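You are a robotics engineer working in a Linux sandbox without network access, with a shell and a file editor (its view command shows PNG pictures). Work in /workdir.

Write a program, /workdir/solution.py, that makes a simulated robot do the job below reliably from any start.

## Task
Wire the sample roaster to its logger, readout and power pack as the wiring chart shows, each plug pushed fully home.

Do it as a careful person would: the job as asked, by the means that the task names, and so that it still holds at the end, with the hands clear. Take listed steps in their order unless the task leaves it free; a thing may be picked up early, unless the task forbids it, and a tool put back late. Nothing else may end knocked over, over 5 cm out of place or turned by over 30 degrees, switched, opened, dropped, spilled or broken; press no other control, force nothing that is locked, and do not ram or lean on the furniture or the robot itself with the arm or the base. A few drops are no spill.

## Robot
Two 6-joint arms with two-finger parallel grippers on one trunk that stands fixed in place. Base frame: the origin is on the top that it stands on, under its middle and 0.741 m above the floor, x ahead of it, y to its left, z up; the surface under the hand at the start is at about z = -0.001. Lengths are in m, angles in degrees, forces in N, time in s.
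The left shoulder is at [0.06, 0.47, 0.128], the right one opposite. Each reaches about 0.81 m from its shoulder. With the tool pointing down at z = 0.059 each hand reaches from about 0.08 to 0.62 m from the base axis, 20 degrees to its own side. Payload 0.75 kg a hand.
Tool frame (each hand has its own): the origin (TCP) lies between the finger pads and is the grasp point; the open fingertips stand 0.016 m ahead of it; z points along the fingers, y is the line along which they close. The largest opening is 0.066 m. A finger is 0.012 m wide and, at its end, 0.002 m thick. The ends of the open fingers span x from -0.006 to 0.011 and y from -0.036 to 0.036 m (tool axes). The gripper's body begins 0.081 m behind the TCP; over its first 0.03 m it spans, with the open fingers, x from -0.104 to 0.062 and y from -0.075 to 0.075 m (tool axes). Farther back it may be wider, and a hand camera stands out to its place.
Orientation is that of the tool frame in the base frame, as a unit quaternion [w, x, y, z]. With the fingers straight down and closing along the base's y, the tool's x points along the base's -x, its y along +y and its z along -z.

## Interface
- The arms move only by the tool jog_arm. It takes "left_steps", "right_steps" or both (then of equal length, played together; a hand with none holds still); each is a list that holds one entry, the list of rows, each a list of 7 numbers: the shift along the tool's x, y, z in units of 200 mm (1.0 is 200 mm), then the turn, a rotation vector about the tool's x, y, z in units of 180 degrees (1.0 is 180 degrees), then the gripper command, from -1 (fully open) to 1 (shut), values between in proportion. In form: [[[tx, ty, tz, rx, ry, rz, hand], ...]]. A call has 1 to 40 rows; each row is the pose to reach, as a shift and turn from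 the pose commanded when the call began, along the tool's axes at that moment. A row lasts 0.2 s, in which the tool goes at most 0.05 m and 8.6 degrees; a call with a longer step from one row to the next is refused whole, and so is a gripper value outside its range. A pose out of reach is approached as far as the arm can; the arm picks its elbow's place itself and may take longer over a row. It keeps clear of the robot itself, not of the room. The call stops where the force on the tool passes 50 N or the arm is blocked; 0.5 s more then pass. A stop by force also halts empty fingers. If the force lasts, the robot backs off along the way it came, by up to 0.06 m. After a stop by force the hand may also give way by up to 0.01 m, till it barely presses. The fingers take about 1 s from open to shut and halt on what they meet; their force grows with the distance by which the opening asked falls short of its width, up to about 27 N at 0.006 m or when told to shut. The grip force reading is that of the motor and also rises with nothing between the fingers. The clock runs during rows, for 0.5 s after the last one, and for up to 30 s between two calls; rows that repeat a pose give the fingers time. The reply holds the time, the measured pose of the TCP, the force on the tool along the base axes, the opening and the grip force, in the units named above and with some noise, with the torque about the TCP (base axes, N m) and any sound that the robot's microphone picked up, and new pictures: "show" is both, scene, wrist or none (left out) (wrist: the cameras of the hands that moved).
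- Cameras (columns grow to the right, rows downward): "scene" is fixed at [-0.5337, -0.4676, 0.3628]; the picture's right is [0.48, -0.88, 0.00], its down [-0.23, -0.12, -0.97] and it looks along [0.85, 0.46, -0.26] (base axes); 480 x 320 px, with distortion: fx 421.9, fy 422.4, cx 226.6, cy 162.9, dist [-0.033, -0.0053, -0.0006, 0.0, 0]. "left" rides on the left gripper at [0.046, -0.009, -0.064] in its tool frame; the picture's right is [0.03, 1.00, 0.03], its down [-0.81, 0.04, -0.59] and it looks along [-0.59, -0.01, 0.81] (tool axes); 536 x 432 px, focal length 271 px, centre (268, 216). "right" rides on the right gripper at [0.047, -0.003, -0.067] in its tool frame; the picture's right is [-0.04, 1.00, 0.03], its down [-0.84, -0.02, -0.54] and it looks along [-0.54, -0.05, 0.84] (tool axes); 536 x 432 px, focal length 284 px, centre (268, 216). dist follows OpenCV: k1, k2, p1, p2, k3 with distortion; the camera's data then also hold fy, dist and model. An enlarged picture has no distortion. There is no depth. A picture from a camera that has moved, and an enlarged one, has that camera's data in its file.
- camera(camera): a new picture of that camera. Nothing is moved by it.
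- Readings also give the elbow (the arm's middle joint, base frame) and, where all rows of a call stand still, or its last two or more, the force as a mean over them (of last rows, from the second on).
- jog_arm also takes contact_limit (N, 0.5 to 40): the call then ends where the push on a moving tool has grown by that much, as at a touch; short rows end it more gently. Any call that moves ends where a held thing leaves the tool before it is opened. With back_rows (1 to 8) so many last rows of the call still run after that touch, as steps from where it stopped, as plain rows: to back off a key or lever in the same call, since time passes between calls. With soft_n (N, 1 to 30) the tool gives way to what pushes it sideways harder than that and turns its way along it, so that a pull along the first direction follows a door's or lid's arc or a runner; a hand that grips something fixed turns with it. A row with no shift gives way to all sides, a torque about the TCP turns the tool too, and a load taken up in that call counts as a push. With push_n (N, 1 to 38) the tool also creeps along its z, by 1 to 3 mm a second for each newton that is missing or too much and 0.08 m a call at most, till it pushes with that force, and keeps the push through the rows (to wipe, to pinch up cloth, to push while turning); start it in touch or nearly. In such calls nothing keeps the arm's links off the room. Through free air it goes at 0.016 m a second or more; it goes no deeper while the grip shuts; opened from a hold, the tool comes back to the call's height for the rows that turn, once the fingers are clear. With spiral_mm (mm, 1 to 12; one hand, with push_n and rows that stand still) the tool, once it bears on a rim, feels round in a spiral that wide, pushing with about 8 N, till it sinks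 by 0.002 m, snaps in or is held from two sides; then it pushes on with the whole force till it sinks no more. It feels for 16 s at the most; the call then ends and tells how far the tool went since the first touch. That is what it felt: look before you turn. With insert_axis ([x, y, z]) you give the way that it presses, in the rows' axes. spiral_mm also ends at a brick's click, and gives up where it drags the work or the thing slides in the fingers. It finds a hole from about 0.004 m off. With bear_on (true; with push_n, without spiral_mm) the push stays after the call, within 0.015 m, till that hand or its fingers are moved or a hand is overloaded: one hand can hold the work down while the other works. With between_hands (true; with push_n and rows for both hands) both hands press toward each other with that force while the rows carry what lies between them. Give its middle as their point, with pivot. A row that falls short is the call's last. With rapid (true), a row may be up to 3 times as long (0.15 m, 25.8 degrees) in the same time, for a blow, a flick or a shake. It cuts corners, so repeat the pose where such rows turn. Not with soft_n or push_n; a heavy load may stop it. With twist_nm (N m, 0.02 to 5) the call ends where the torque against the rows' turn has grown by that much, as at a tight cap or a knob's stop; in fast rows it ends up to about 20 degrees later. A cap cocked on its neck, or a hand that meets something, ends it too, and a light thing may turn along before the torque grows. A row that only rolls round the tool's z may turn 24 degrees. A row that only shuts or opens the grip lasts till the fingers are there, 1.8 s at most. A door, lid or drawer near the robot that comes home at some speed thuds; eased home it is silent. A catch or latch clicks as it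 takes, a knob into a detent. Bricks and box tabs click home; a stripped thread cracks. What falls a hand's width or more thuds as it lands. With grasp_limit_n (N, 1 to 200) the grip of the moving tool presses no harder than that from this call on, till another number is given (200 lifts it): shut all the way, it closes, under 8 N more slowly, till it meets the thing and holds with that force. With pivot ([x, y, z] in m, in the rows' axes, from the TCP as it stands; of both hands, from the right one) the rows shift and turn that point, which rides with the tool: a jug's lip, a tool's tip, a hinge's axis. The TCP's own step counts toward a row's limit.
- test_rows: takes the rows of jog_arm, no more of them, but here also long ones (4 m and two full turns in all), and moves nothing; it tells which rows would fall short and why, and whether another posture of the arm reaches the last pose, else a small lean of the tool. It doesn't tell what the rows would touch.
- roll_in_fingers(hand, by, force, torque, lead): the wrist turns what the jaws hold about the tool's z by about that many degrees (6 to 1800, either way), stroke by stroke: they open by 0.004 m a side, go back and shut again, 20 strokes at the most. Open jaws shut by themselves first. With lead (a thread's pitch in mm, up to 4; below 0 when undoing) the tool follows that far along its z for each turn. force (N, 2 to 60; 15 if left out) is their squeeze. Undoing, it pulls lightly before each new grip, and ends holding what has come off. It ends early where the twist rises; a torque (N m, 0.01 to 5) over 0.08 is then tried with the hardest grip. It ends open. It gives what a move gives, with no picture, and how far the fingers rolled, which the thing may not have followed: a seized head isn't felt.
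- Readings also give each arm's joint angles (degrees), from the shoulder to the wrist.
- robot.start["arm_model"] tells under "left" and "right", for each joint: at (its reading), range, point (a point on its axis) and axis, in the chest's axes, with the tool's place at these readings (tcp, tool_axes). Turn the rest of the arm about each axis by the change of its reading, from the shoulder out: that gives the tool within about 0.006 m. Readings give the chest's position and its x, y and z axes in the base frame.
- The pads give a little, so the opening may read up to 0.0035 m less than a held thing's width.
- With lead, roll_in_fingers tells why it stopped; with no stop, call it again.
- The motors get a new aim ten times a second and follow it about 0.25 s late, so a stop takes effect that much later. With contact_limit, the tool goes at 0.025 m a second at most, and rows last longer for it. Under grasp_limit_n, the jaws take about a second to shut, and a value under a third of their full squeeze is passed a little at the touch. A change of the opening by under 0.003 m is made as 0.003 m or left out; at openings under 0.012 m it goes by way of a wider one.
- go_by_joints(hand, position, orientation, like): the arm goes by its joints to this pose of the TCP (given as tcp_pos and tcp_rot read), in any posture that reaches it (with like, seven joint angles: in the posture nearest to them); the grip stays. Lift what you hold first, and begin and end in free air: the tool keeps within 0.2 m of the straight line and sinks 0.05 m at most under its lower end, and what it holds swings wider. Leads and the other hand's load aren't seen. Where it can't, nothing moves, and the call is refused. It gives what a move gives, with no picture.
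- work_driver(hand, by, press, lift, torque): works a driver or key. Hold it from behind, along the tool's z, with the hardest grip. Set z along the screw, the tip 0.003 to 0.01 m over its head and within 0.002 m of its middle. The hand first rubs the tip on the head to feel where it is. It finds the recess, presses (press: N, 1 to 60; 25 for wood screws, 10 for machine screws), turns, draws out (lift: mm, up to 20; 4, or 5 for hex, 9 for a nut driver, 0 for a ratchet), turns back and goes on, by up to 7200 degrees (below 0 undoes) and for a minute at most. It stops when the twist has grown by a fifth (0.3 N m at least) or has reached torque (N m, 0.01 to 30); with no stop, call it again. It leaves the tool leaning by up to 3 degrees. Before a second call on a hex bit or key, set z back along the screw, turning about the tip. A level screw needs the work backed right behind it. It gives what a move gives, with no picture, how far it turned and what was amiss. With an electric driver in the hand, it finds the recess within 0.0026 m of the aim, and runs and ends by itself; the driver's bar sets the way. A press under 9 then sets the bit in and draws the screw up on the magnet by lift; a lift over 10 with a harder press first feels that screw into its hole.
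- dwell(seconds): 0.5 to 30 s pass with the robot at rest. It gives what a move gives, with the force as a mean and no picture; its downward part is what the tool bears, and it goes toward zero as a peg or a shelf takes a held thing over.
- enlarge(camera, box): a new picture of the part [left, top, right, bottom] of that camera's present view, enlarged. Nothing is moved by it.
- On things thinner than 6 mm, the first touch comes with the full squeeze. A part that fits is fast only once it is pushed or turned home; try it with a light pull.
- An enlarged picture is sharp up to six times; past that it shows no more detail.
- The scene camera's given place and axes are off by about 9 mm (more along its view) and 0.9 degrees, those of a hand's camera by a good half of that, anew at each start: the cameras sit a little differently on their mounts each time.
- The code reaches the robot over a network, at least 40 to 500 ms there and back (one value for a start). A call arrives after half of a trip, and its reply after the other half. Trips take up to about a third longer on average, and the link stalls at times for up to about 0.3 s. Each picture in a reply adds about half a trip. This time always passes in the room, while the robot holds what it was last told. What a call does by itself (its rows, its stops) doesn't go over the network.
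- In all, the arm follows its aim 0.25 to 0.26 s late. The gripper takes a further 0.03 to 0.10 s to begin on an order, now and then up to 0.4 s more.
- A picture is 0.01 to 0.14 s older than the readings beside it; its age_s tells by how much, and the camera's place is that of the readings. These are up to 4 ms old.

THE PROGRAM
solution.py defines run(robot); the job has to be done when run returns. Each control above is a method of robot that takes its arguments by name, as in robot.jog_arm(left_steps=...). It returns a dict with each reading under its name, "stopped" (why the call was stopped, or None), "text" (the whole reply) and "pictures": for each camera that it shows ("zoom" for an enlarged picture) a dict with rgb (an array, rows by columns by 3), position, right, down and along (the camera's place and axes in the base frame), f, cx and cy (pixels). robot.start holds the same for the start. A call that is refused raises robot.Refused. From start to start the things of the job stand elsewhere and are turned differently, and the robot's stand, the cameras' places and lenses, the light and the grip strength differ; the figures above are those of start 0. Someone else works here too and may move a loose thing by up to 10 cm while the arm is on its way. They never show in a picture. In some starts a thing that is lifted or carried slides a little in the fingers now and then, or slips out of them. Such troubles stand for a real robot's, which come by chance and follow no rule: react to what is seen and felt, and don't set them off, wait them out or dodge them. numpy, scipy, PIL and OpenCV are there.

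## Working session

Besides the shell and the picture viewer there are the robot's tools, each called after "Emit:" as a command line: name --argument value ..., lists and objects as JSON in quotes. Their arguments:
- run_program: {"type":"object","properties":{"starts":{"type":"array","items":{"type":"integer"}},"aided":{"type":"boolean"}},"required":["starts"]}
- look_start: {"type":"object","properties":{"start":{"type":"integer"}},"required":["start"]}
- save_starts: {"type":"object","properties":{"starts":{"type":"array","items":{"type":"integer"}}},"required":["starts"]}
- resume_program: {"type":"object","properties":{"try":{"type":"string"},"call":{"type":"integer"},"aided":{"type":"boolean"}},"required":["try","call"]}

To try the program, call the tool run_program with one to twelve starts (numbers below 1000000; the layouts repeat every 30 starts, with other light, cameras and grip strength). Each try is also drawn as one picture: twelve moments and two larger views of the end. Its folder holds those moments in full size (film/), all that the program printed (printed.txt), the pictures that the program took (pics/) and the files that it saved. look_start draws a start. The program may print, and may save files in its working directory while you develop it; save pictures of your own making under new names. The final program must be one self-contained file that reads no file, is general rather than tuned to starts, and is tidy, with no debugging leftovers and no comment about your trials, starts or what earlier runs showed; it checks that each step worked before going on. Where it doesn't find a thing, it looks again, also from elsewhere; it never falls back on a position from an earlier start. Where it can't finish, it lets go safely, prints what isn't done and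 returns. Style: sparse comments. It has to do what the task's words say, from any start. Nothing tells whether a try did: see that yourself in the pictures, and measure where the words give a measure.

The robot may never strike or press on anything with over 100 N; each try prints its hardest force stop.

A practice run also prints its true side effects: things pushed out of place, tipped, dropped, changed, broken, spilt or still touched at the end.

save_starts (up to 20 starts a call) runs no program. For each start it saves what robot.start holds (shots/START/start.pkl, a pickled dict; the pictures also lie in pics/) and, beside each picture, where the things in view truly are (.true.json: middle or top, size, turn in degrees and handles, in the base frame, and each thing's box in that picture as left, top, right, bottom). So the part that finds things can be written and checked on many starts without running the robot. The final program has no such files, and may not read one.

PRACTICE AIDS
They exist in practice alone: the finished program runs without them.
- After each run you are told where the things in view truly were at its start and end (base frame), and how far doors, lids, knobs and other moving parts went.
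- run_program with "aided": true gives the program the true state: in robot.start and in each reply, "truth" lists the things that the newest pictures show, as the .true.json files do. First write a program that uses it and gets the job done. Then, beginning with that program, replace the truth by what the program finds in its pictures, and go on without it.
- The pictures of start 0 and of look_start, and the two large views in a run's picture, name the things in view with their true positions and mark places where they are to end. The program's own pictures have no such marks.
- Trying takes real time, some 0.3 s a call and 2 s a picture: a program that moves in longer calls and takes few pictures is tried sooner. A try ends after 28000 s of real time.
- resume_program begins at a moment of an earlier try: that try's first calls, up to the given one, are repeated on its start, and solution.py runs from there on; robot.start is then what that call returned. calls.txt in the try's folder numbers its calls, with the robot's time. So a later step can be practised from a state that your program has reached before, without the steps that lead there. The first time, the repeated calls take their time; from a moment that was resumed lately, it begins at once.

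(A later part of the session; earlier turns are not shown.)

```bash
cd /workdir && cat build.sh && wc -l dev/*.py && cat dev/p0_dev.py dev/p1_core.py
```

```text
#!/bin/bash
cd /workdir; cat dev/p[0-9]*.py $@ > solution.py; python3 -m py_compile solution.py
   25 dev/base0.py
   41 dev/devlib.py
   41 dev/main_survey.py
    2 dev/main_x.py
   71 dev/main_x1.py
   15 dev/p0_dev.py
  355 dev/p1_core.py
  150 dev/p2_calib.py
  156 dev/p3_panel.py
  179 dev/p4_plugs.py
  156 dev/p5_survey.py
  134 dev/p6_bench.py
  341 dev/p7_job.py
   17 dev/xload.py
   40 dev/zdev.py
 1723 total
import pickle, time, numpy as np
np.set_printoptions(precision=4, suppress=True, linewidth=200)
_T0 = time.time()
LOGFILE = 'log.txt'
def log(*a):
    if LOGFILE is None: print(*a); return
    with open(LOGFILE, 'a') as f: print('[%4.0f]' % (time.time() - _T0), *a, file=f)
def pack(v):
    return dict(arm=v.arm.name, width=v.width, png=cv2.imencode('.png', v.rgb)[1], f=v.f, centre=v.centre, q=v.q, truth=getattr(v, 'truth', None))
def unpack(d, arms):
    v = View.__new__(View); v.arm = [a for a in arms if a.name == d['arm']][0]
    v.width, v.f, v.centre, v.q = d['width'], d['f'], d['centre'], d['q']; v.rgb = cv2.imdecode(d['png'], 1); v.truth = d.get('truth'); v.update(); return v
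def keep(tag, views=(), **data):
    if LOGFILE is None: return
    with open('data.pkl', 'ab') as f: pickle.dump((tag, [pack(v) for v in views], data), f)
"""Wires the sample roaster to its logger, readout and power pack as the wiring chart shows."""
import itertools

import cv2
import numpy as np
from scipy import ndimage
from scipy.optimize import least_squares, linear_sum_assignment
from scipy.spatial.transform import Rotation

UP = np.array([0.0, 0.0, 1.0])
WIDE = 0.066
JOINTS = [0, 1, 3, 4, 5, 6]
# How far each joint trails its command because of friction.
DEAD_BAND = np.radians([0.18, 0.62, 0.40, 0.15, 0.12, 0.2])
# How far a joint jumps when it breaks loose, and its stiffness in N m a radian.
JUMP = np.radians([0.08, 0.2, 0.17, 0.17, 0.15, 0.2])
STIFFNESS = np.array([66.0, 265.0, 227.0, 70.0, 45.0, 12.0])
# Two convex pieces of a shut finger, in the tool's frame.
FINGER = [np.array([[-2, 0, 16.5], [8, 0, 16.5], [8, 1.5, 16.5], [-29, 4.5, -43], [-28, 6, -55], [23, 4.5, -43],
                    [20, 23, -28], [20, 27, -43], [-28, 27, -55]]) / 1000,
          np.array([[20, 4, -30], [28, 4.5, -40], [28, 5, -48], [20, 23, -30], [28, 26, -40], [28, 27, -48],
                    [0, 5, -55], [0, 27, -55]]) / 1000]
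FINGERTIP = np.array([0.003, 0.0, 0.0165])


class Trouble(Exception):
    """A step did not work out."""


# ---------------------------------------------------------------- geometry

def unit(v):
    v = np.asarray(v, float)
    return v / np.maximum(np.linalg.norm(v, axis=-1, keepdims=True), 1e-12)


def norm(v):
    return np.linalg.norm(v, axis=-1)


def turn(vector):
    return cv2.Rodrigues(np.array(vector, float))[0]


def turn_vector(matrix):
    return Rotation.from_matrix(matrix).as_rotvec()


def pose(axes=np.eye(3), place=(0, 0, 0)):
    result = np.eye(4)
    result[:3, :3], result[:3, 3] = axes, place
    return result


def inverse(frame):
    return pose(frame[:3, :3].T, -frame[:3, :3].T @ frame[:3, 3])


def apply(frame, points):
    return np.asarray(points, float) @ frame[:3, :3].T + frame[:3, 3]


def shifted(frame, by):
    return pose(frame[:3, :3], frame[:3, 3] + by)


def heading(direction):
    return np.degrees(np.arctan2(direction[1], direction[0]))


def level_pose(place, yaw):
    return pose(turn(UP * np.radians(yaw)), place)


def tool_pose(place, yaw, lean, spin=0.0):
    """The camera faces along yaw; the fingers lean that way from straight down."""
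    axes = turn(UP * np.radians(yaw)) @ turn([0, np.radians(180 - lean), 0])
    return pose(axes @ turn(UP * np.radians(spin)), place)


def meet(origins, rays):
    """The point nearest to all the rays."""
    across = np.eye(3) - rays[:, :, None] * rays[:, None, :]
    return np.linalg.solve(across.sum(0) + 1e-9 * np.eye(3), np.einsum('nij,nj->i', across, origins))


def sample(image, pixels):
    """Bilinear values at an array (rows, columns, 2) of pixel places."""
    grid = np.clip(pixels - 0.5, -1e4, 1e4).astype(np.float32)
    return cv2.remap(image, grid, None, cv2.INTER_LINEAR, borderMode=cv2.BORDER_CONSTANT)


def disc(radius):
    size = 2 * int(round(radius)) + 1
    return cv2.getStructuringElement(cv2.MORPH_ELLIPSE, (size, size))


# ---------------------------------------------------------------- arms and cameras

def camera_pose(picture):
    axes = np.array([picture['right'], picture['down'], picture['along']]).T
    return pose(Rotation.from_matrix(axes).as_matrix(), picture['position'])


class Arm:
    """One arm. Joint values are as the motors read them; poses are the true ones."""

    def __init__(self, robot, name):
        self.robot, self.name = robot, name
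        self.side = 1 if name == 'left' else -1
        start = robot.start
        model = start['arm_model'][name]
        chest = np.array(start['chest position'])
        self.axes = unit(np.array(model['axis'])[JOINTS])
        self.points = np.array(model['point'])[JOINTS] + chest
        self.limits = np.radians(model['range'])[JOINTS]
        tool_axes = Rotation.from_matrix(np.array(model['tool_axes']).T).as_matrix()
        self.rest = pose(tool_axes, model['tcp'] + chest)
        self.q = np.radians(model['at'])[JOINTS]
        self.given_mount = inverse(self.rest) @ camera_pose(start['pictures'][name])
        self.rest, self.axes, self.points = self.chain(-self.q)
        self.offset = np.zeros(6)
        self.mount = self.given_mount.copy()
        self.lead = np.zeros(6)
        self.opening = self.width = WIDE
        self.size = start['pictures'][name]['rgb'].shape[1::-1]
        self.focal = start['pictures'][name]['f']

    def chain(self, q):
        """The tool's pose, and each joint's axis and a point on it."""
        axes, points, rotation, shift = [], [], np.eye(3), np.zeros(3)
        for axis, point, angle in zip(self.axes, self.points, q):
            axes.append(rotation @ axis)
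            points.append(rotation @ point + shift)
            rotation = rotation @ turn(axis * angle)
            shift = points[-1] - rotation @ point
        return pose(rotation, shift) @ self.rest, np.array(axes), np.array(points)

    def tool(self, q=None):
        return self.chain((self.q if q is None else q) + self.offset)[0]

    def jacobian(self, q, place=None):
        tool, axes, points = self.chain(q)
        return np.c_[np.cross(axes, (tool[:3, 3] if place is None else place) - points), axes].T

    def polish(self, q, target):
        for _ in range(2):
            tool = self.chain(q)[0]
            error = np.r_[target[:3, 3] - tool[:3, 3], turn_vector(target[:3, :3] @ tool[:3, :3].T)]
            jacobian = self.jacobian(q)
            q = q + np.linalg.solve(jacobian.T @ jacobian + 1e-6 * np.eye(6), jacobian.T @ error)
        return q

    def solve(self, target):
        """Joint values for a tool pose, elbow up and well clear of singular postures, or None."""
        def angle(a, b, axis):
            return np.arctan2(np.cross(a, b) @ axis, a @ b - (a @ axis) * (b @ axis))

        shoulder, elbow, wrist = self.points[[1, 2, 4]]
        reach = apply(target @ inverse(self.rest), wrist) - shoulder
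        upper, lower = elbow - shoulder, wrist - elbow
        bend = (reach @ reach - upper @ upper - lower @ lower) / (2 * norm(upper) * norm(lower))
        if not -0.85 < bend < np.cos(np.radians(14)):
            return None
        q = np.zeros(6)
        q[0] = angle(np.cross(self.axes[1], UP), reach, self.axes[0])
        q[2] = np.arccos(bend) - angle(upper, lower, self.axes[2])
        q[1] = angle(upper + turn(self.axes[2] * q[2]) @ lower, turn(-self.axes[0] * q[0]) @ reach, self.axes[1])
        rest = self.rest[:3, :3]
        twist = rest @ self.chain(q)[0][:3, :3].T @ target[:3, :3] @ rest.T
        roll, pitch, spin = self.axes[3:]
        q[4] = np.arccos(np.clip(spin @ twist @ spin, -1, 1))
        if q[4] < np.radians(14):
            return None
        q[3] = angle(turn(pitch * q[4]) @ spin, twist @ spin, roll)
        q[5] = angle(pitch, turn(-pitch * q[4]) @ turn(-roll * q[3]) @ twist @ pitch, spin)
        q = self.polish(q, target) - self.offset
        margin = np.radians(3) + np.abs(self.offset)
        return q if np.all((q > self.limits[:, 0] + margin) & (q < self.limits[:, 1] - margin)) else None

    def route(self, start, goal, count):
        """Joint values that take the TCP along a straight line while the wrist turns evenly."""
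        first, last = self.tool(start)[:3, 3], self.tool(goal)[:3, 3]
        result = []
        for part in np.arange(1, count + 1) / count:
            q = start + part * (goal - start)
            for _ in range(4):
                jacobian = self.jacobian(q + self.offset)[:3, :3]
                error = first + part * (last - first) - self.tool(q)[:3, 3]
                q[:3] += np.linalg.solve(jacobian.T @ jacobian + 0.004 * np.eye(3), jacobian.T @ error)
                q[2] = max(q[2], min(start[2], goal[2]) - 0.05)
            result.append(q)
        return result

    def plan(self, targets, step):
        path = [self.q]
        for target in targets:
            goal = self.solve(target)
            if goal is None:
                raise Trouble(f'the {self.name} arm cannot reach a pose')
            way = norm(target[:3, 3] - self.tool(path[-1])[:3, 3])
            count = int(np.ceil(max(way / step, np.abs(goal - path[-1]).max() / np.radians(9), 1)))
            while True:
                leg = self.route(path[-1], goal, count)
                tools = [self.tool(q) for q in [path[-1]] + leg]
                swing = max(norm(turn_vector(a[:3, :3].T @ b[:3, :3])) for a, b in zip(tools, tools[1:]))
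                if swing < np.radians(6.5):
                    break
                count = int(count * swing / np.radians(6.3)) + 1
            path += leg
        return path[1:]

    def commands(self, path):
        """The path with each joint led by its dead band in the way that it goes."""
        lead, mark, result = self.lead.copy(), self.q.copy(), []
        for q in path:
            going = np.abs(q - mark) > np.radians(0.04)
            way = np.sign(q - mark)
            lead = np.where(going, way * np.maximum(DEAD_BAND, lead * way), lead)
            mark = np.where(going, q, mark)
            result.append(q + lead)
        return result

    def note(self, reply):
        w, x, y, z = reply[self.name + '_tcp_rot']
        read = pose(Rotation.from_quat([x, y, z, w]).as_matrix(), reply[self.name + '_tcp_pos'])
        self.q = self.polish(np.radians(reply[self.name + '_joint angles'])[JOINTS], read)
        self.width = reply[self.name + '_grip_width']

    def send(self, commands, **options):
        """Plays joint commands as rows; self.lead keeps what the last one is ahead of the arm."""
        aim, grip = self.q + self.lead, float(np.clip(1 - 2 * self.opening / WIDE, -1, 1))
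        for first in range(0, len(commands), 40):
            base, rows = inverse(self.chain(aim)[0]), []
            for aim in commands[first:first + 40]:
                step = base @ self.chain(aim)[0]
                rows.append(np.r_[step[:3, 3] / 0.2, turn_vector(step[:3, :3]) / np.pi, grip].tolist())
            reply = self.robot.jog_arm(**{self.name + '_steps': [rows]}, **options)
            self.note(reply)
            if reply['stopped'] or 'out of reach' in reply['text']:
                self.lead = np.zeros(6)
                return reply
        self.lead = aim - self.q
        return reply

    def follow(self, path, hold=1, **options):
        before, commands = self.q, self.commands(path)
        reply = self.send(commands + commands[-1:] * hold, **options)
        if not reply['stopped']:
            # A joint that has moved trails by its dead band; the rest of the lead is sag.
            trust = 0.7 * np.clip(np.abs(self.q - before) / np.radians(2), 0, 1)
            self.lead += trust * (np.sign(commands[-1] - path[-1]) * DEAD_BAND - self.lead)
            self.lead = np.clip(self.lead, -DEAD_BAND - 0.008, DEAD_BAND + 0.008)
        return reply

    def go(self, *targets, step=0.035, opening=None, hold=1):
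        path = self.plan(targets, step)
        if opening is not None:
            self.opening = opening
        reply = self.follow(path, hold)
        if reply['stopped'] or norm(self.tool()[:3, 3] - targets[-1][:3, 3]) > 0.025:
            raise Trouble(f'the {self.name} arm did not get where it was sent ({reply["stopped"]})')

    def nudge(self, target, point, weights):
        """A small move of a point of the tool, by those joints that will upset it least.

        weights: rows that are directions, each as long as a miss along it matters.
        """
        tool = self.tool()
        scaling = np.block([[weights, np.zeros((3, 3))], [np.zeros((3, 3)), 0.016 * np.eye(3)]])
        error = scaling @ np.r_[apply(target, point) - apply(tool, point), turn_vector(target[:3, :3] @ tool[:3, :3].T)]
        effect = scaling @ self.jacobian(self.q + self.offset, apply(tool, point))
        best, least = None, np.inf
        for used in itertools.product((0, 1), repeat=6):
            move = np.linalg.lstsq(effect * used, error, rcond=1e-6)[0] * used
            jumps = JUMP * used * np.where(move * self.lead > 0, 1, 1.4)
            cost = norm(effect @ move - error) ** 2 + ((effect * jumps) ** 2).sum()
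            if any(used) and cost < least:
                best, least = move, cost
        command = np.where(best == 0, self.q + np.clip(self.lead, -0.8 * DEAD_BAND, 0.8 * DEAD_BAND),
                           self.commands([self.q + best])[0])
        self.send([(self.q + self.lead + command) / 2, command])

    def press(self, force, point, by=0.0):
        """Leans on the soft joints so that a point of the tool pushes with this force, then relaxes."""
        jacobian = self.jacobian(self.q + self.offset, apply(self.tool(), point))
        way = np.linalg.solve(jacobian, np.r_[unit(force), 0, 0, 0])
        rest, strain = self.q + way * by, jacobian[:3].T @ force / STIFFNESS
        strain += DEAD_BAND * np.clip(way / 0.5, -1, 1)
        tools = self.tool(), self.tool(rest + strain)
        count = 2 + int(max(norm((tools[1] - tools[0])[:3, 3]) / 0.04, np.abs(strain).sum() / np.radians(8)))
        ramp = list(np.arange(1, count + 1) / count)
        reply = self.send([self.q + part * (rest + strain - self.q) for part in ramp + [1]]
                          + [rest + (1 - part) * strain for part in ramp])
        self.send([self.q])
        return reply

    def set_fingers(self, opening, rows=3):
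        self.opening = opening
        self.send([self.q + self.lead] * rows)

    def look(self, around=None, span=0.0):
        """A picture from this hand; enlarged to so many metres round a place if that is given."""
        if around is not None:
            seen = apply(inverse(self.tool() @ self.mount), around)
            size = np.array(self.size, float)
            part = max(span * self.focal / max(seen[2], 0.01) / size[1], 1 / 6)
            if part < 0.9:
                half = size * part / 2
                middle = np.clip(size / 2 + self.focal * seen[:2] / seen[2], half, size - half)
                box = [int(round(v)) for v in (*(middle - half), *(middle + half))]
                return View(self, self.robot.enlarge(camera=self.name, box=box)['pictures']['zoom'])
        return View(self, self.robot.camera(camera=self.name)['pictures'][self.name])


class View:
    """A picture from a hand's camera, with the arm's posture at the time."""

    def __init__(self, arm, picture):
        self.arm, self.width = arm, arm.width
        self.rgb = np.ascontiguousarray(picture['rgb'], dtype=np.uint8)
        self.f, self.centre = picture['f'], np.array([picture['cx'], picture['cy']], float)
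        if np.any(picture.get('dist', 0)):
            lens = np.array([[self.f, 0, picture['cx']], [0, picture.get('fy', self.f), picture['cy']], [0, 0, 1]])
            plain = lens.copy()
            plain[1, 1] = self.f
            self.rgb = cv2.undistort(self.rgb, lens, np.array(picture['dist'], float), None, plain)
        self.q = arm.polish(arm.q, camera_pose(picture) @ inverse(arm.given_mount))
        self.update()

    def update(self):
        self.tool = self.arm.tool(self.q)
        self.pose = self.tool @ self.arm.mount
        self.place = self.pose[:3, 3]

    def project(self, points):
        seen = (np.asarray(points) - self.place) @ self.pose[:3, :3]
        return self.centre + self.f * seen[..., :2] / np.maximum(seen[..., 2:], 1e-4)

    def rays(self, pixels):
        flat = (np.asarray(pixels, float) - self.centre) / self.f
        return unit(np.concatenate([flat, np.ones_like(flat[..., :1])], -1)) @ self.pose[:3, :3].T

    def onto(self, pixels, point, normal):
        rays = self.rays(pixels)
        return self.place + rays * ((point - self.place) @ normal / (rays @ normal))[..., None]

    def clear(self, margin=0.002):
        """Mask of the pixels that the hand's own fingers leave free."""
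        mask = np.ones(self.rgb.shape[:2], np.uint8)
        for side, part in itertools.product((1, -1), FINGER):
            corners = (part + [0, self.width / 2, 0]) * [1, side, 1]
            pixels = np.clip(self.project(apply(self.tool, corners)), -2e4, 2e4)
            cv2.fillConvexPoly(mask, cv2.convexHull(pixels.astype(np.int32)), 0)
        return (cv2.distanceTransform(mask, cv2.DIST_L2, 3) > margin * self.f / 0.09).astype(np.uint8)
```

```bash
cd /workdir && cat dev/p5_survey.py dev/p6_bench.py
```

```text
# ---------------------------------------------------------------- the workplace

# Tool poses (place, yaw, lean, spin) well above the bench that turn every joint, for the calibration.
FIRST_LOOKS = {
    'right': [(0.25, -0.20, 0.24, 0, 35, 0), (0.27, -0.05, 0.20, -20, 20, 0), (0.30, -0.05, 0.14, -25, 55, -30),
              (0.29, -0.20, 0.20, -15, 65, -80), (0.24, -0.20, 0.12, 15, 50, 0), (0.28, -0.29, 0.15, 25, 35, 20)],
    'left': [(0.26, 0.12, 0.24, -20, 35, 0), (0.25, 0.02, 0.22, -10, 20, 0), (0.30, 0.06, 0.15, -5, 60, 70),
             (0.22, 0.08, 0.12, -30, 55, 0), (0.28, 0.18, 0.13, -20, 45, 0), (0.29, 0.21, 0.20, -50, 40, -30)]}
BENCH_LOOKS = [(0.25, 0.08), (0.13, 0.1), (0.16, 0.28), (0.33, 0.24)]
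SOCKET_HEIGHT = 0.0315
# Rail, bracket, camera and wrist, as boxes in the tool's frame.
HAND = np.array([[[-25, -75, -95], [25, 75, -72]], [[-104, -23, -135], [0, 23, -95]],
                 [[25, -24, -110], [64, 24, -58]], [[-35, -40, -230], [35, 40, -95]]]) / 1000


def wireframe(corners):
    return np.concatenate([np.linspace(a, b, 12) for a, b in itertools.combinations(corners, 2)])


class Workplace:
    """The fixed things, and how the hands get about between them."""

    def __init__(self, arms, fronts, chart, sockets, white):
        self.arms, self.fronts, self.chart, self.sockets, self.white = arms, fronts, chart, sockets, white
        self.ahead, self.yaw = fronts[:3, 0], heading(fronts[:3, 0])
        self.row = apply(inverse(fronts), [socket.place for socket in sockets])
        self.level = np.median(self.row[:, 2]) - SOCKET_HEIGHT
        self.finger = np.concatenate([wireframe(part) for part in FINGER])
        self.body = np.concatenate([wireframe(box.mean(0) + CORNERS * (box[1] - box[0]) / 2) for box in HAND])
        self.busy = None

    def local(self, points):
        """Places as depth behind the instruments' fronts, distance to the left and height above the bench."""
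        x, y, z = apply(inverse(self.fronts), points).T
        return np.array([x - np.interp(y, self.row[::-1, 1], self.row[::-1, 0]), y, z - self.level]).T

    def clearance(self, tool, opening):
        """How near the hand comes to instruments, chart, seated plugs and the arms' bases."""
        finger = self.finger + [0, opening / 2, 0]
        points = apply(tool, np.concatenate([finger, finger * [1, -1, 1], self.body]))
        local, roaster = self.local(points), self.row[:3, 1].mean()
        boxes = [([0, self.row[-1, 1] - 0.042, -1], [1, self.row[0, 1] + 0.042, 0.066]),
                 ([0.036, roaster - 0.07, 0], [1, roaster + 0.07, 0.3])]
        boxes += [([-0.04, y - 0.009, 0.024], [0, y + 0.009, 0.039])
                  for socket, y in zip(self.sockets, self.row[:, 1]) if socket.filled]
        gaps = [norm(np.maximum(np.maximum(low - local, local - high), 0)).min() for low, high in boxes]
        for arm, (radius, top) in itertools.product(self.arms, ((0.106, 0.022), (0.075, 0.2))):
            gaps.append(np.maximum(norm((points - arm.points[0])[:, :2]) - radius, points[:, 2] - top).min())
        return min(*gaps, -apply(inverse(self.chart), points)[:, 0].max() - 0.01)

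    def admits(self, arm, tool, opening, margin):
        return arm.solve(tool) is not None and self.clearance(tool, opening) > margin

    def raised(self, arm, tool, height, back):
        """The pose brought at least that high and that far from the fronts, and into reach."""
        x, _, z = self.local(tool[:3, 3])
        tool = shifted(tool, max(height - z, 0) * UP - max(back + x, 0) * self.ahead)
        out = (tool[:3, 3] - arm.points[0]) * [1, 1, 0]
        inward = -unit(out) if norm(out) > 0.35 else unit(out) + UP
        for way in np.arange(0, 0.09, 0.01):
            if arm.solve(shifted(tool, way * inward)) is not None:
                return shifted(tool, way * inward)
        return tool

    def take_way(self, arm, ways, opening, step):
        """Goes along the first of the lists of poses that keeps clear of everything."""
        best, widest = None, 0.0
        ends = [arm.tool(), ways[0][-1]]
        for way in ways:
            if all(arm.solve(tool) is not None for tool in way):
                tools = [arm.tool(q) for q in arm.plan(way, 0.02)]
                gap = min([self.clearance(tool, opening) for tool in tools
                           if min(np.abs(tool - end).max() for end in ends) > 0.03] + [0.012])
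                if gap > widest:
                    best, widest = way, gap
                if gap >= 0.012:
                    break
        if best is None:
            raise Trouble(f'the {arm.name} hand has no clear way')
        arm.go(*best, step=step)

    def travel(self, arm, goal, opening):
        """Takes the empty hand to a pose, over the leads, once the other arm is out of the way."""
        if self.busy not in (None, arm):
            self.retire()
        self.busy, start = arm, arm.tool()
        ways = [[self.raised(arm, start, height, -1), self.raised(arm, start, height, back),
                 self.raised(arm, goal, height, back), self.raised(arm, goal, height, -1), goal]
                for height, back in ((0.1, -1), (0.1, 0.1), (0.14, 0.17))]
        widest, arm.opening = max(arm.opening, opening), opening
        self.take_way(arm, ways, widest, 0.035)

    def retire(self):
        if self.busy:
            self.travel(self.busy, parked(self.busy), WIDE)
            self.busy = None


def parked(arm):
    return tool_pose((0.24, arm.side * 0.42, 0.2), -arm.side * 15, -5)


def watch(arm, target, yaw, dip, distance, drops):
    """A list with the view of target from about that way, or an empty one if the arm cannot get there."""
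    for aside, drop in itertools.product((0, -15, 15, -30, 30, -45), drops):
        tool = watch_pose(arm, target, yaw + aside * arm.side, dip, distance, drop)
        if arm.solve(tool) is not None:
            arm.go(tool)
            return [arm.look()]
    return []


def survey(arms):
    """Calibrates the arms and reads chart and labels. Returns the workplace and views of the bench."""
    left, right = arms
    far, above, near, reading = [], [], [], []
    left.go(parked(left))
    for shift in (0.0, -0.03, 0.02):
        try:
            for arm in (right, left):
                for x, y, z, *angles in FIRST_LOOKS[arm.name]:
                    arm.go(tool_pose((x, y + arm.side * abs(shift), z), *angles))
                    far.append(arm.look())
                for x, y in BENCH_LOOKS:
                    arm.go(tool_pose((x, arm.side * (y + abs(shift)), 0.25), 0, -18))
                    above.append(arm.look())
                arm.go(parked(arm))
            (chart, on_chart), (fronts, _) = chart_and_fronts(calibrate(arms, far + above + reading))
            middle = np.mean(np.percentile(apply(inverse(fronts), on_chart)[:, 1], [1, 99])) + shift
            yaw, centre = heading(fronts[:3, 0]), apply(inverse(chart), apply(fronts, [0, middle, 0]))[1]
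            for y in np.arange(0.22, 0.47, 0.06):
                near += watch(left, apply(fronts, [0, middle + y, 0.03]), yaw, 28, 0.17, (20, 0))
            left.go(parked(left))
            for y in np.arange(0.2, -0.29, -0.06):
                near += watch(right, apply(fronts, [0, middle + y, 0.03]), yaw, 28, 0.17, (20, 0))
            for y in (-0.16, -0.08, 0.02, 0.12):
                target = apply(chart, [0, centre + y, (0.16 + shift - chart[2, 3]) / chart[2, 2]])
                reading += watch(right, target, yaw, 22, 0.3, (8, -8))
            right.go(parked(right))
            points = calibrate(arms, far + above + near + reading)
            keep('far', far); keep('above', above); keep('near', near); keep('reading', reading); keep('cal', cal=[(a.offset, a.mount) for a in arms], points=points)
            return interpret(arms, points, near, reading + far), above
        except Trouble as trouble:
            last = trouble
            log('survey', trouble)
            for arm in arms:
                arm.go(parked(arm))
    raise last


def interpret(arms, points, socket_views, chart_views):
    (chart, _), (fronts, _) = chart_and_fronts(points)
    sockets = assign(read_chart(chart_views, chart), find_sockets(socket_views, fronts))
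    return Workplace(arms, fronts, chart, sockets, {arm: paper_colour([view for view in chart_views if view.arm is arm], chart) for arm in arms})


# ---------------------------------------------------------------- what lies on the bench

def rolled(frame, angle):
    return frame @ pose(turn([angle, 0, 0]))


def roll_of(frame):
    return np.arctan2(frame[2, 1], frame[2, 2])


class Plug:
    def __init__(self, colour, frame):
        self.colour, self.frame = colour, frame

    @property
    def place(self):
        return self.frame[:3, 3]

    @property
    def on_edge(self):
        return abs(self.frame[2, 1]) > abs(self.frame[2, 2])

    def upright(self):
        """The frame for gripping: y across the two sides that stand steepest, and not far from level."""
        roll = roll_of(self.frame)
        return rolled(self.frame, np.clip((roll + np.pi / 4) % (np.pi / 2) - np.pi / 4, -0.25, 0.25) - roll)


class Bench:
    """The loose plugs, and a map of the leads' colours with a millimetre a cell, as last seen."""

    CORNER = np.array([-0.6, -1.0])

    def __init__(self, work, views):
        self.work, self.plugs, self.mistakes, self.scales = work, [], [], []
        self.marks = np.zeros((1800, 2000), np.uint8)
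        self.last_seen = {}
        for view in views:
            self.note(view)

    @property
    def scale(self):
        return np.median(self.scales or [1.015])

    def marks_at(self, places):
        cells = np.round((places[..., :2] - self.CORNER) * 1000).astype(int)
        return self.marks[cells[..., 0], cells[..., 1]]

    def loose(self, colour):
        return [plug for plug in self.plugs if plug.colour == colour]

    def note(self, view):
        work = self.work
        top = Top(view, work.level + BODY[2], work.white[view.arm], work.fronts)
        row, column = np.round((top.corner[:2] - self.CORNER) * 1000).astype(int)
        marks = self.marks[row:row + 600, column:column + 600]
        marks[top.seen] = 0
        self.plugs = [plug for plug in self.plugs if not top.shows(plug.place, 0.022)]
        seated = [(socket.colour, top.view.onto(view.project(socket.place - BODY[0] * work.ahead), top.corner, UP))
                  for socket in work.sockets if socket.filled]
        for number, colour in enumerate(COLOURS):
            marks[top.leads[colour]] = number + 1
            for _, frame in sorted(top.plugs(colour), key=lambda found: -found[0]):
                known = seated + self.mistakes + [(plug.colour, plug.place) for plug in self.plugs]
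                if top.shows(frame[:3, 3], 0.014) and all(other != colour or norm(place - frame[:3, 3]) > 0.016
                                                          for other, place in known):
                    self.plugs.append(Plug(colour, frame))
                    self.last_seen[colour] = frame[:3, 3]
        keep('top', [view], plugs=[(p.colour, p.frame) for p in self.plugs])
        return top

    def look_down(self, place, arm, aside=0):
        """Looks at a place on the bench from above, with this arm if it can."""
        work = self.work
        for arm in sorted(work.arms, key=lambda other: other is not arm):
            for dip, distance, turned in itertools.product((72, 62), (0.23, 0.19), (aside, -25, 25, -55, -90)):
                tool = watch_pose(arm, place, work.yaw + turned * arm.side, dip, distance, 12)
                if work.admits(arm, tool, WIDE, 0.02):
                    work.travel(arm, tool, WIDE)
                    return self.note(arm.look())
        return None

    def search(self, wanted):
        """Looks over the bench until as many plugs of each colour are known as are wanted."""
        work = self.work
        x, y = np.mgrid[-0.02:-0.6:-0.06, -0.8:0.8:0.06].reshape(2, -1)
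        places = apply(work.fronts, np.c_[x, y, np.full(len(x), work.level + BODY[2])])
        places = places[(places[:, 0] > -0.04) & (np.abs(places[:, 1]) < np.where(places[:, 0] < 0.17, 0.37, 0.58))]
        while len(places):
            missing = [colour for colour in wanted if len(self.loose(colour)) < wanted[colour]]
            if not missing:
                return
            known = [plug.place for plug in self.loose(missing[0])]
            guess = self.last_seen.get(missing[0], [0.25, 0, 0])
            lead = np.argwhere(self.marks[::3, ::3] == COLOURS.index(missing[0]) + 1) * 0.003 + self.CORNER
            cost = np.abs(norm(places - known[0]) - 0.38) if known else norm(places - guess)
            if len(lead):
                cost += norm(places[:, None, :2] - lead).min(1)
            place = places[cost.argmin()]
            log('search', missing, place)
            nearer = work.arms[0 if place[1] > 0 else 1]
            top = self.look_down(place, work.busy if work.busy and abs(place[1]) < 0.1 else nearer)
            places = places[norm(places - place) > 0]
            if top:
                places = places[~top.shows(places, 0.04)]

    def inspect(self, plug, arm, aside):
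        """Looks closely at where the plug was last seen, and returns it as it lies now."""
        for _ in range(2):
            top = self.look_down(plug.place, arm, aside)
            near = [other for other in self.loose(plug.colour) if norm(other.place - plug.place) < 0.15]
            if not top or not near:
                self.plugs = [other for other in self.plugs if other is not plug]
                raise Trouble(f'the {plug.colour} plug is no longer where it was')
            before, plug = plug, min(near, key=lambda other: norm(other.place - plug.place))
            if norm(plug.place - before.place) < 0.05 and top.shows(plug.place, 0.03):
                break
        view, fits = top.view.arm.look(plug.place, 0.08), []
        spread = np.array([0.004, 0.004, 0.0015, 0.1, 0.1, 0.12, 0.003 if self.scales else 0.025])
        for flip, roll in itertools.product((0, np.pi), (0, np.pi / 2)):
            start = rolled(plug.frame @ pose(turn(UP * flip), UP * 0.002 * (roll > 0)), roll)
            frame, _, share = fit_plug([view], start, self.scale, spread[[0, 2, 1, 3, 4, 5, 6]] if roll else spread)
            fits.append((share - 0.03 * (flip > 0) - 0.06 * (roll > 0), frame))
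        share, frame = max(fits, key=lambda fit: fit[0])
        log('inspect', plug.colour, frame[:3, 3], round(heading(frame[:3, 0])), np.round([f[0] for f in fits], 2), 'd', round(self.work.local(frame[:3, 3])[0], 3))
        keep('inspect', [view], plug=frame, scale=self.scale, first=plug.frame)
        if share < 0.45:
            self.plugs.remove(plug)
            self.mistakes.append((plug.colour, plug.place))
            raise Trouble(f'what looked like a {plug.colour} plug is none')
        plug.frame = frame
        return plug
```

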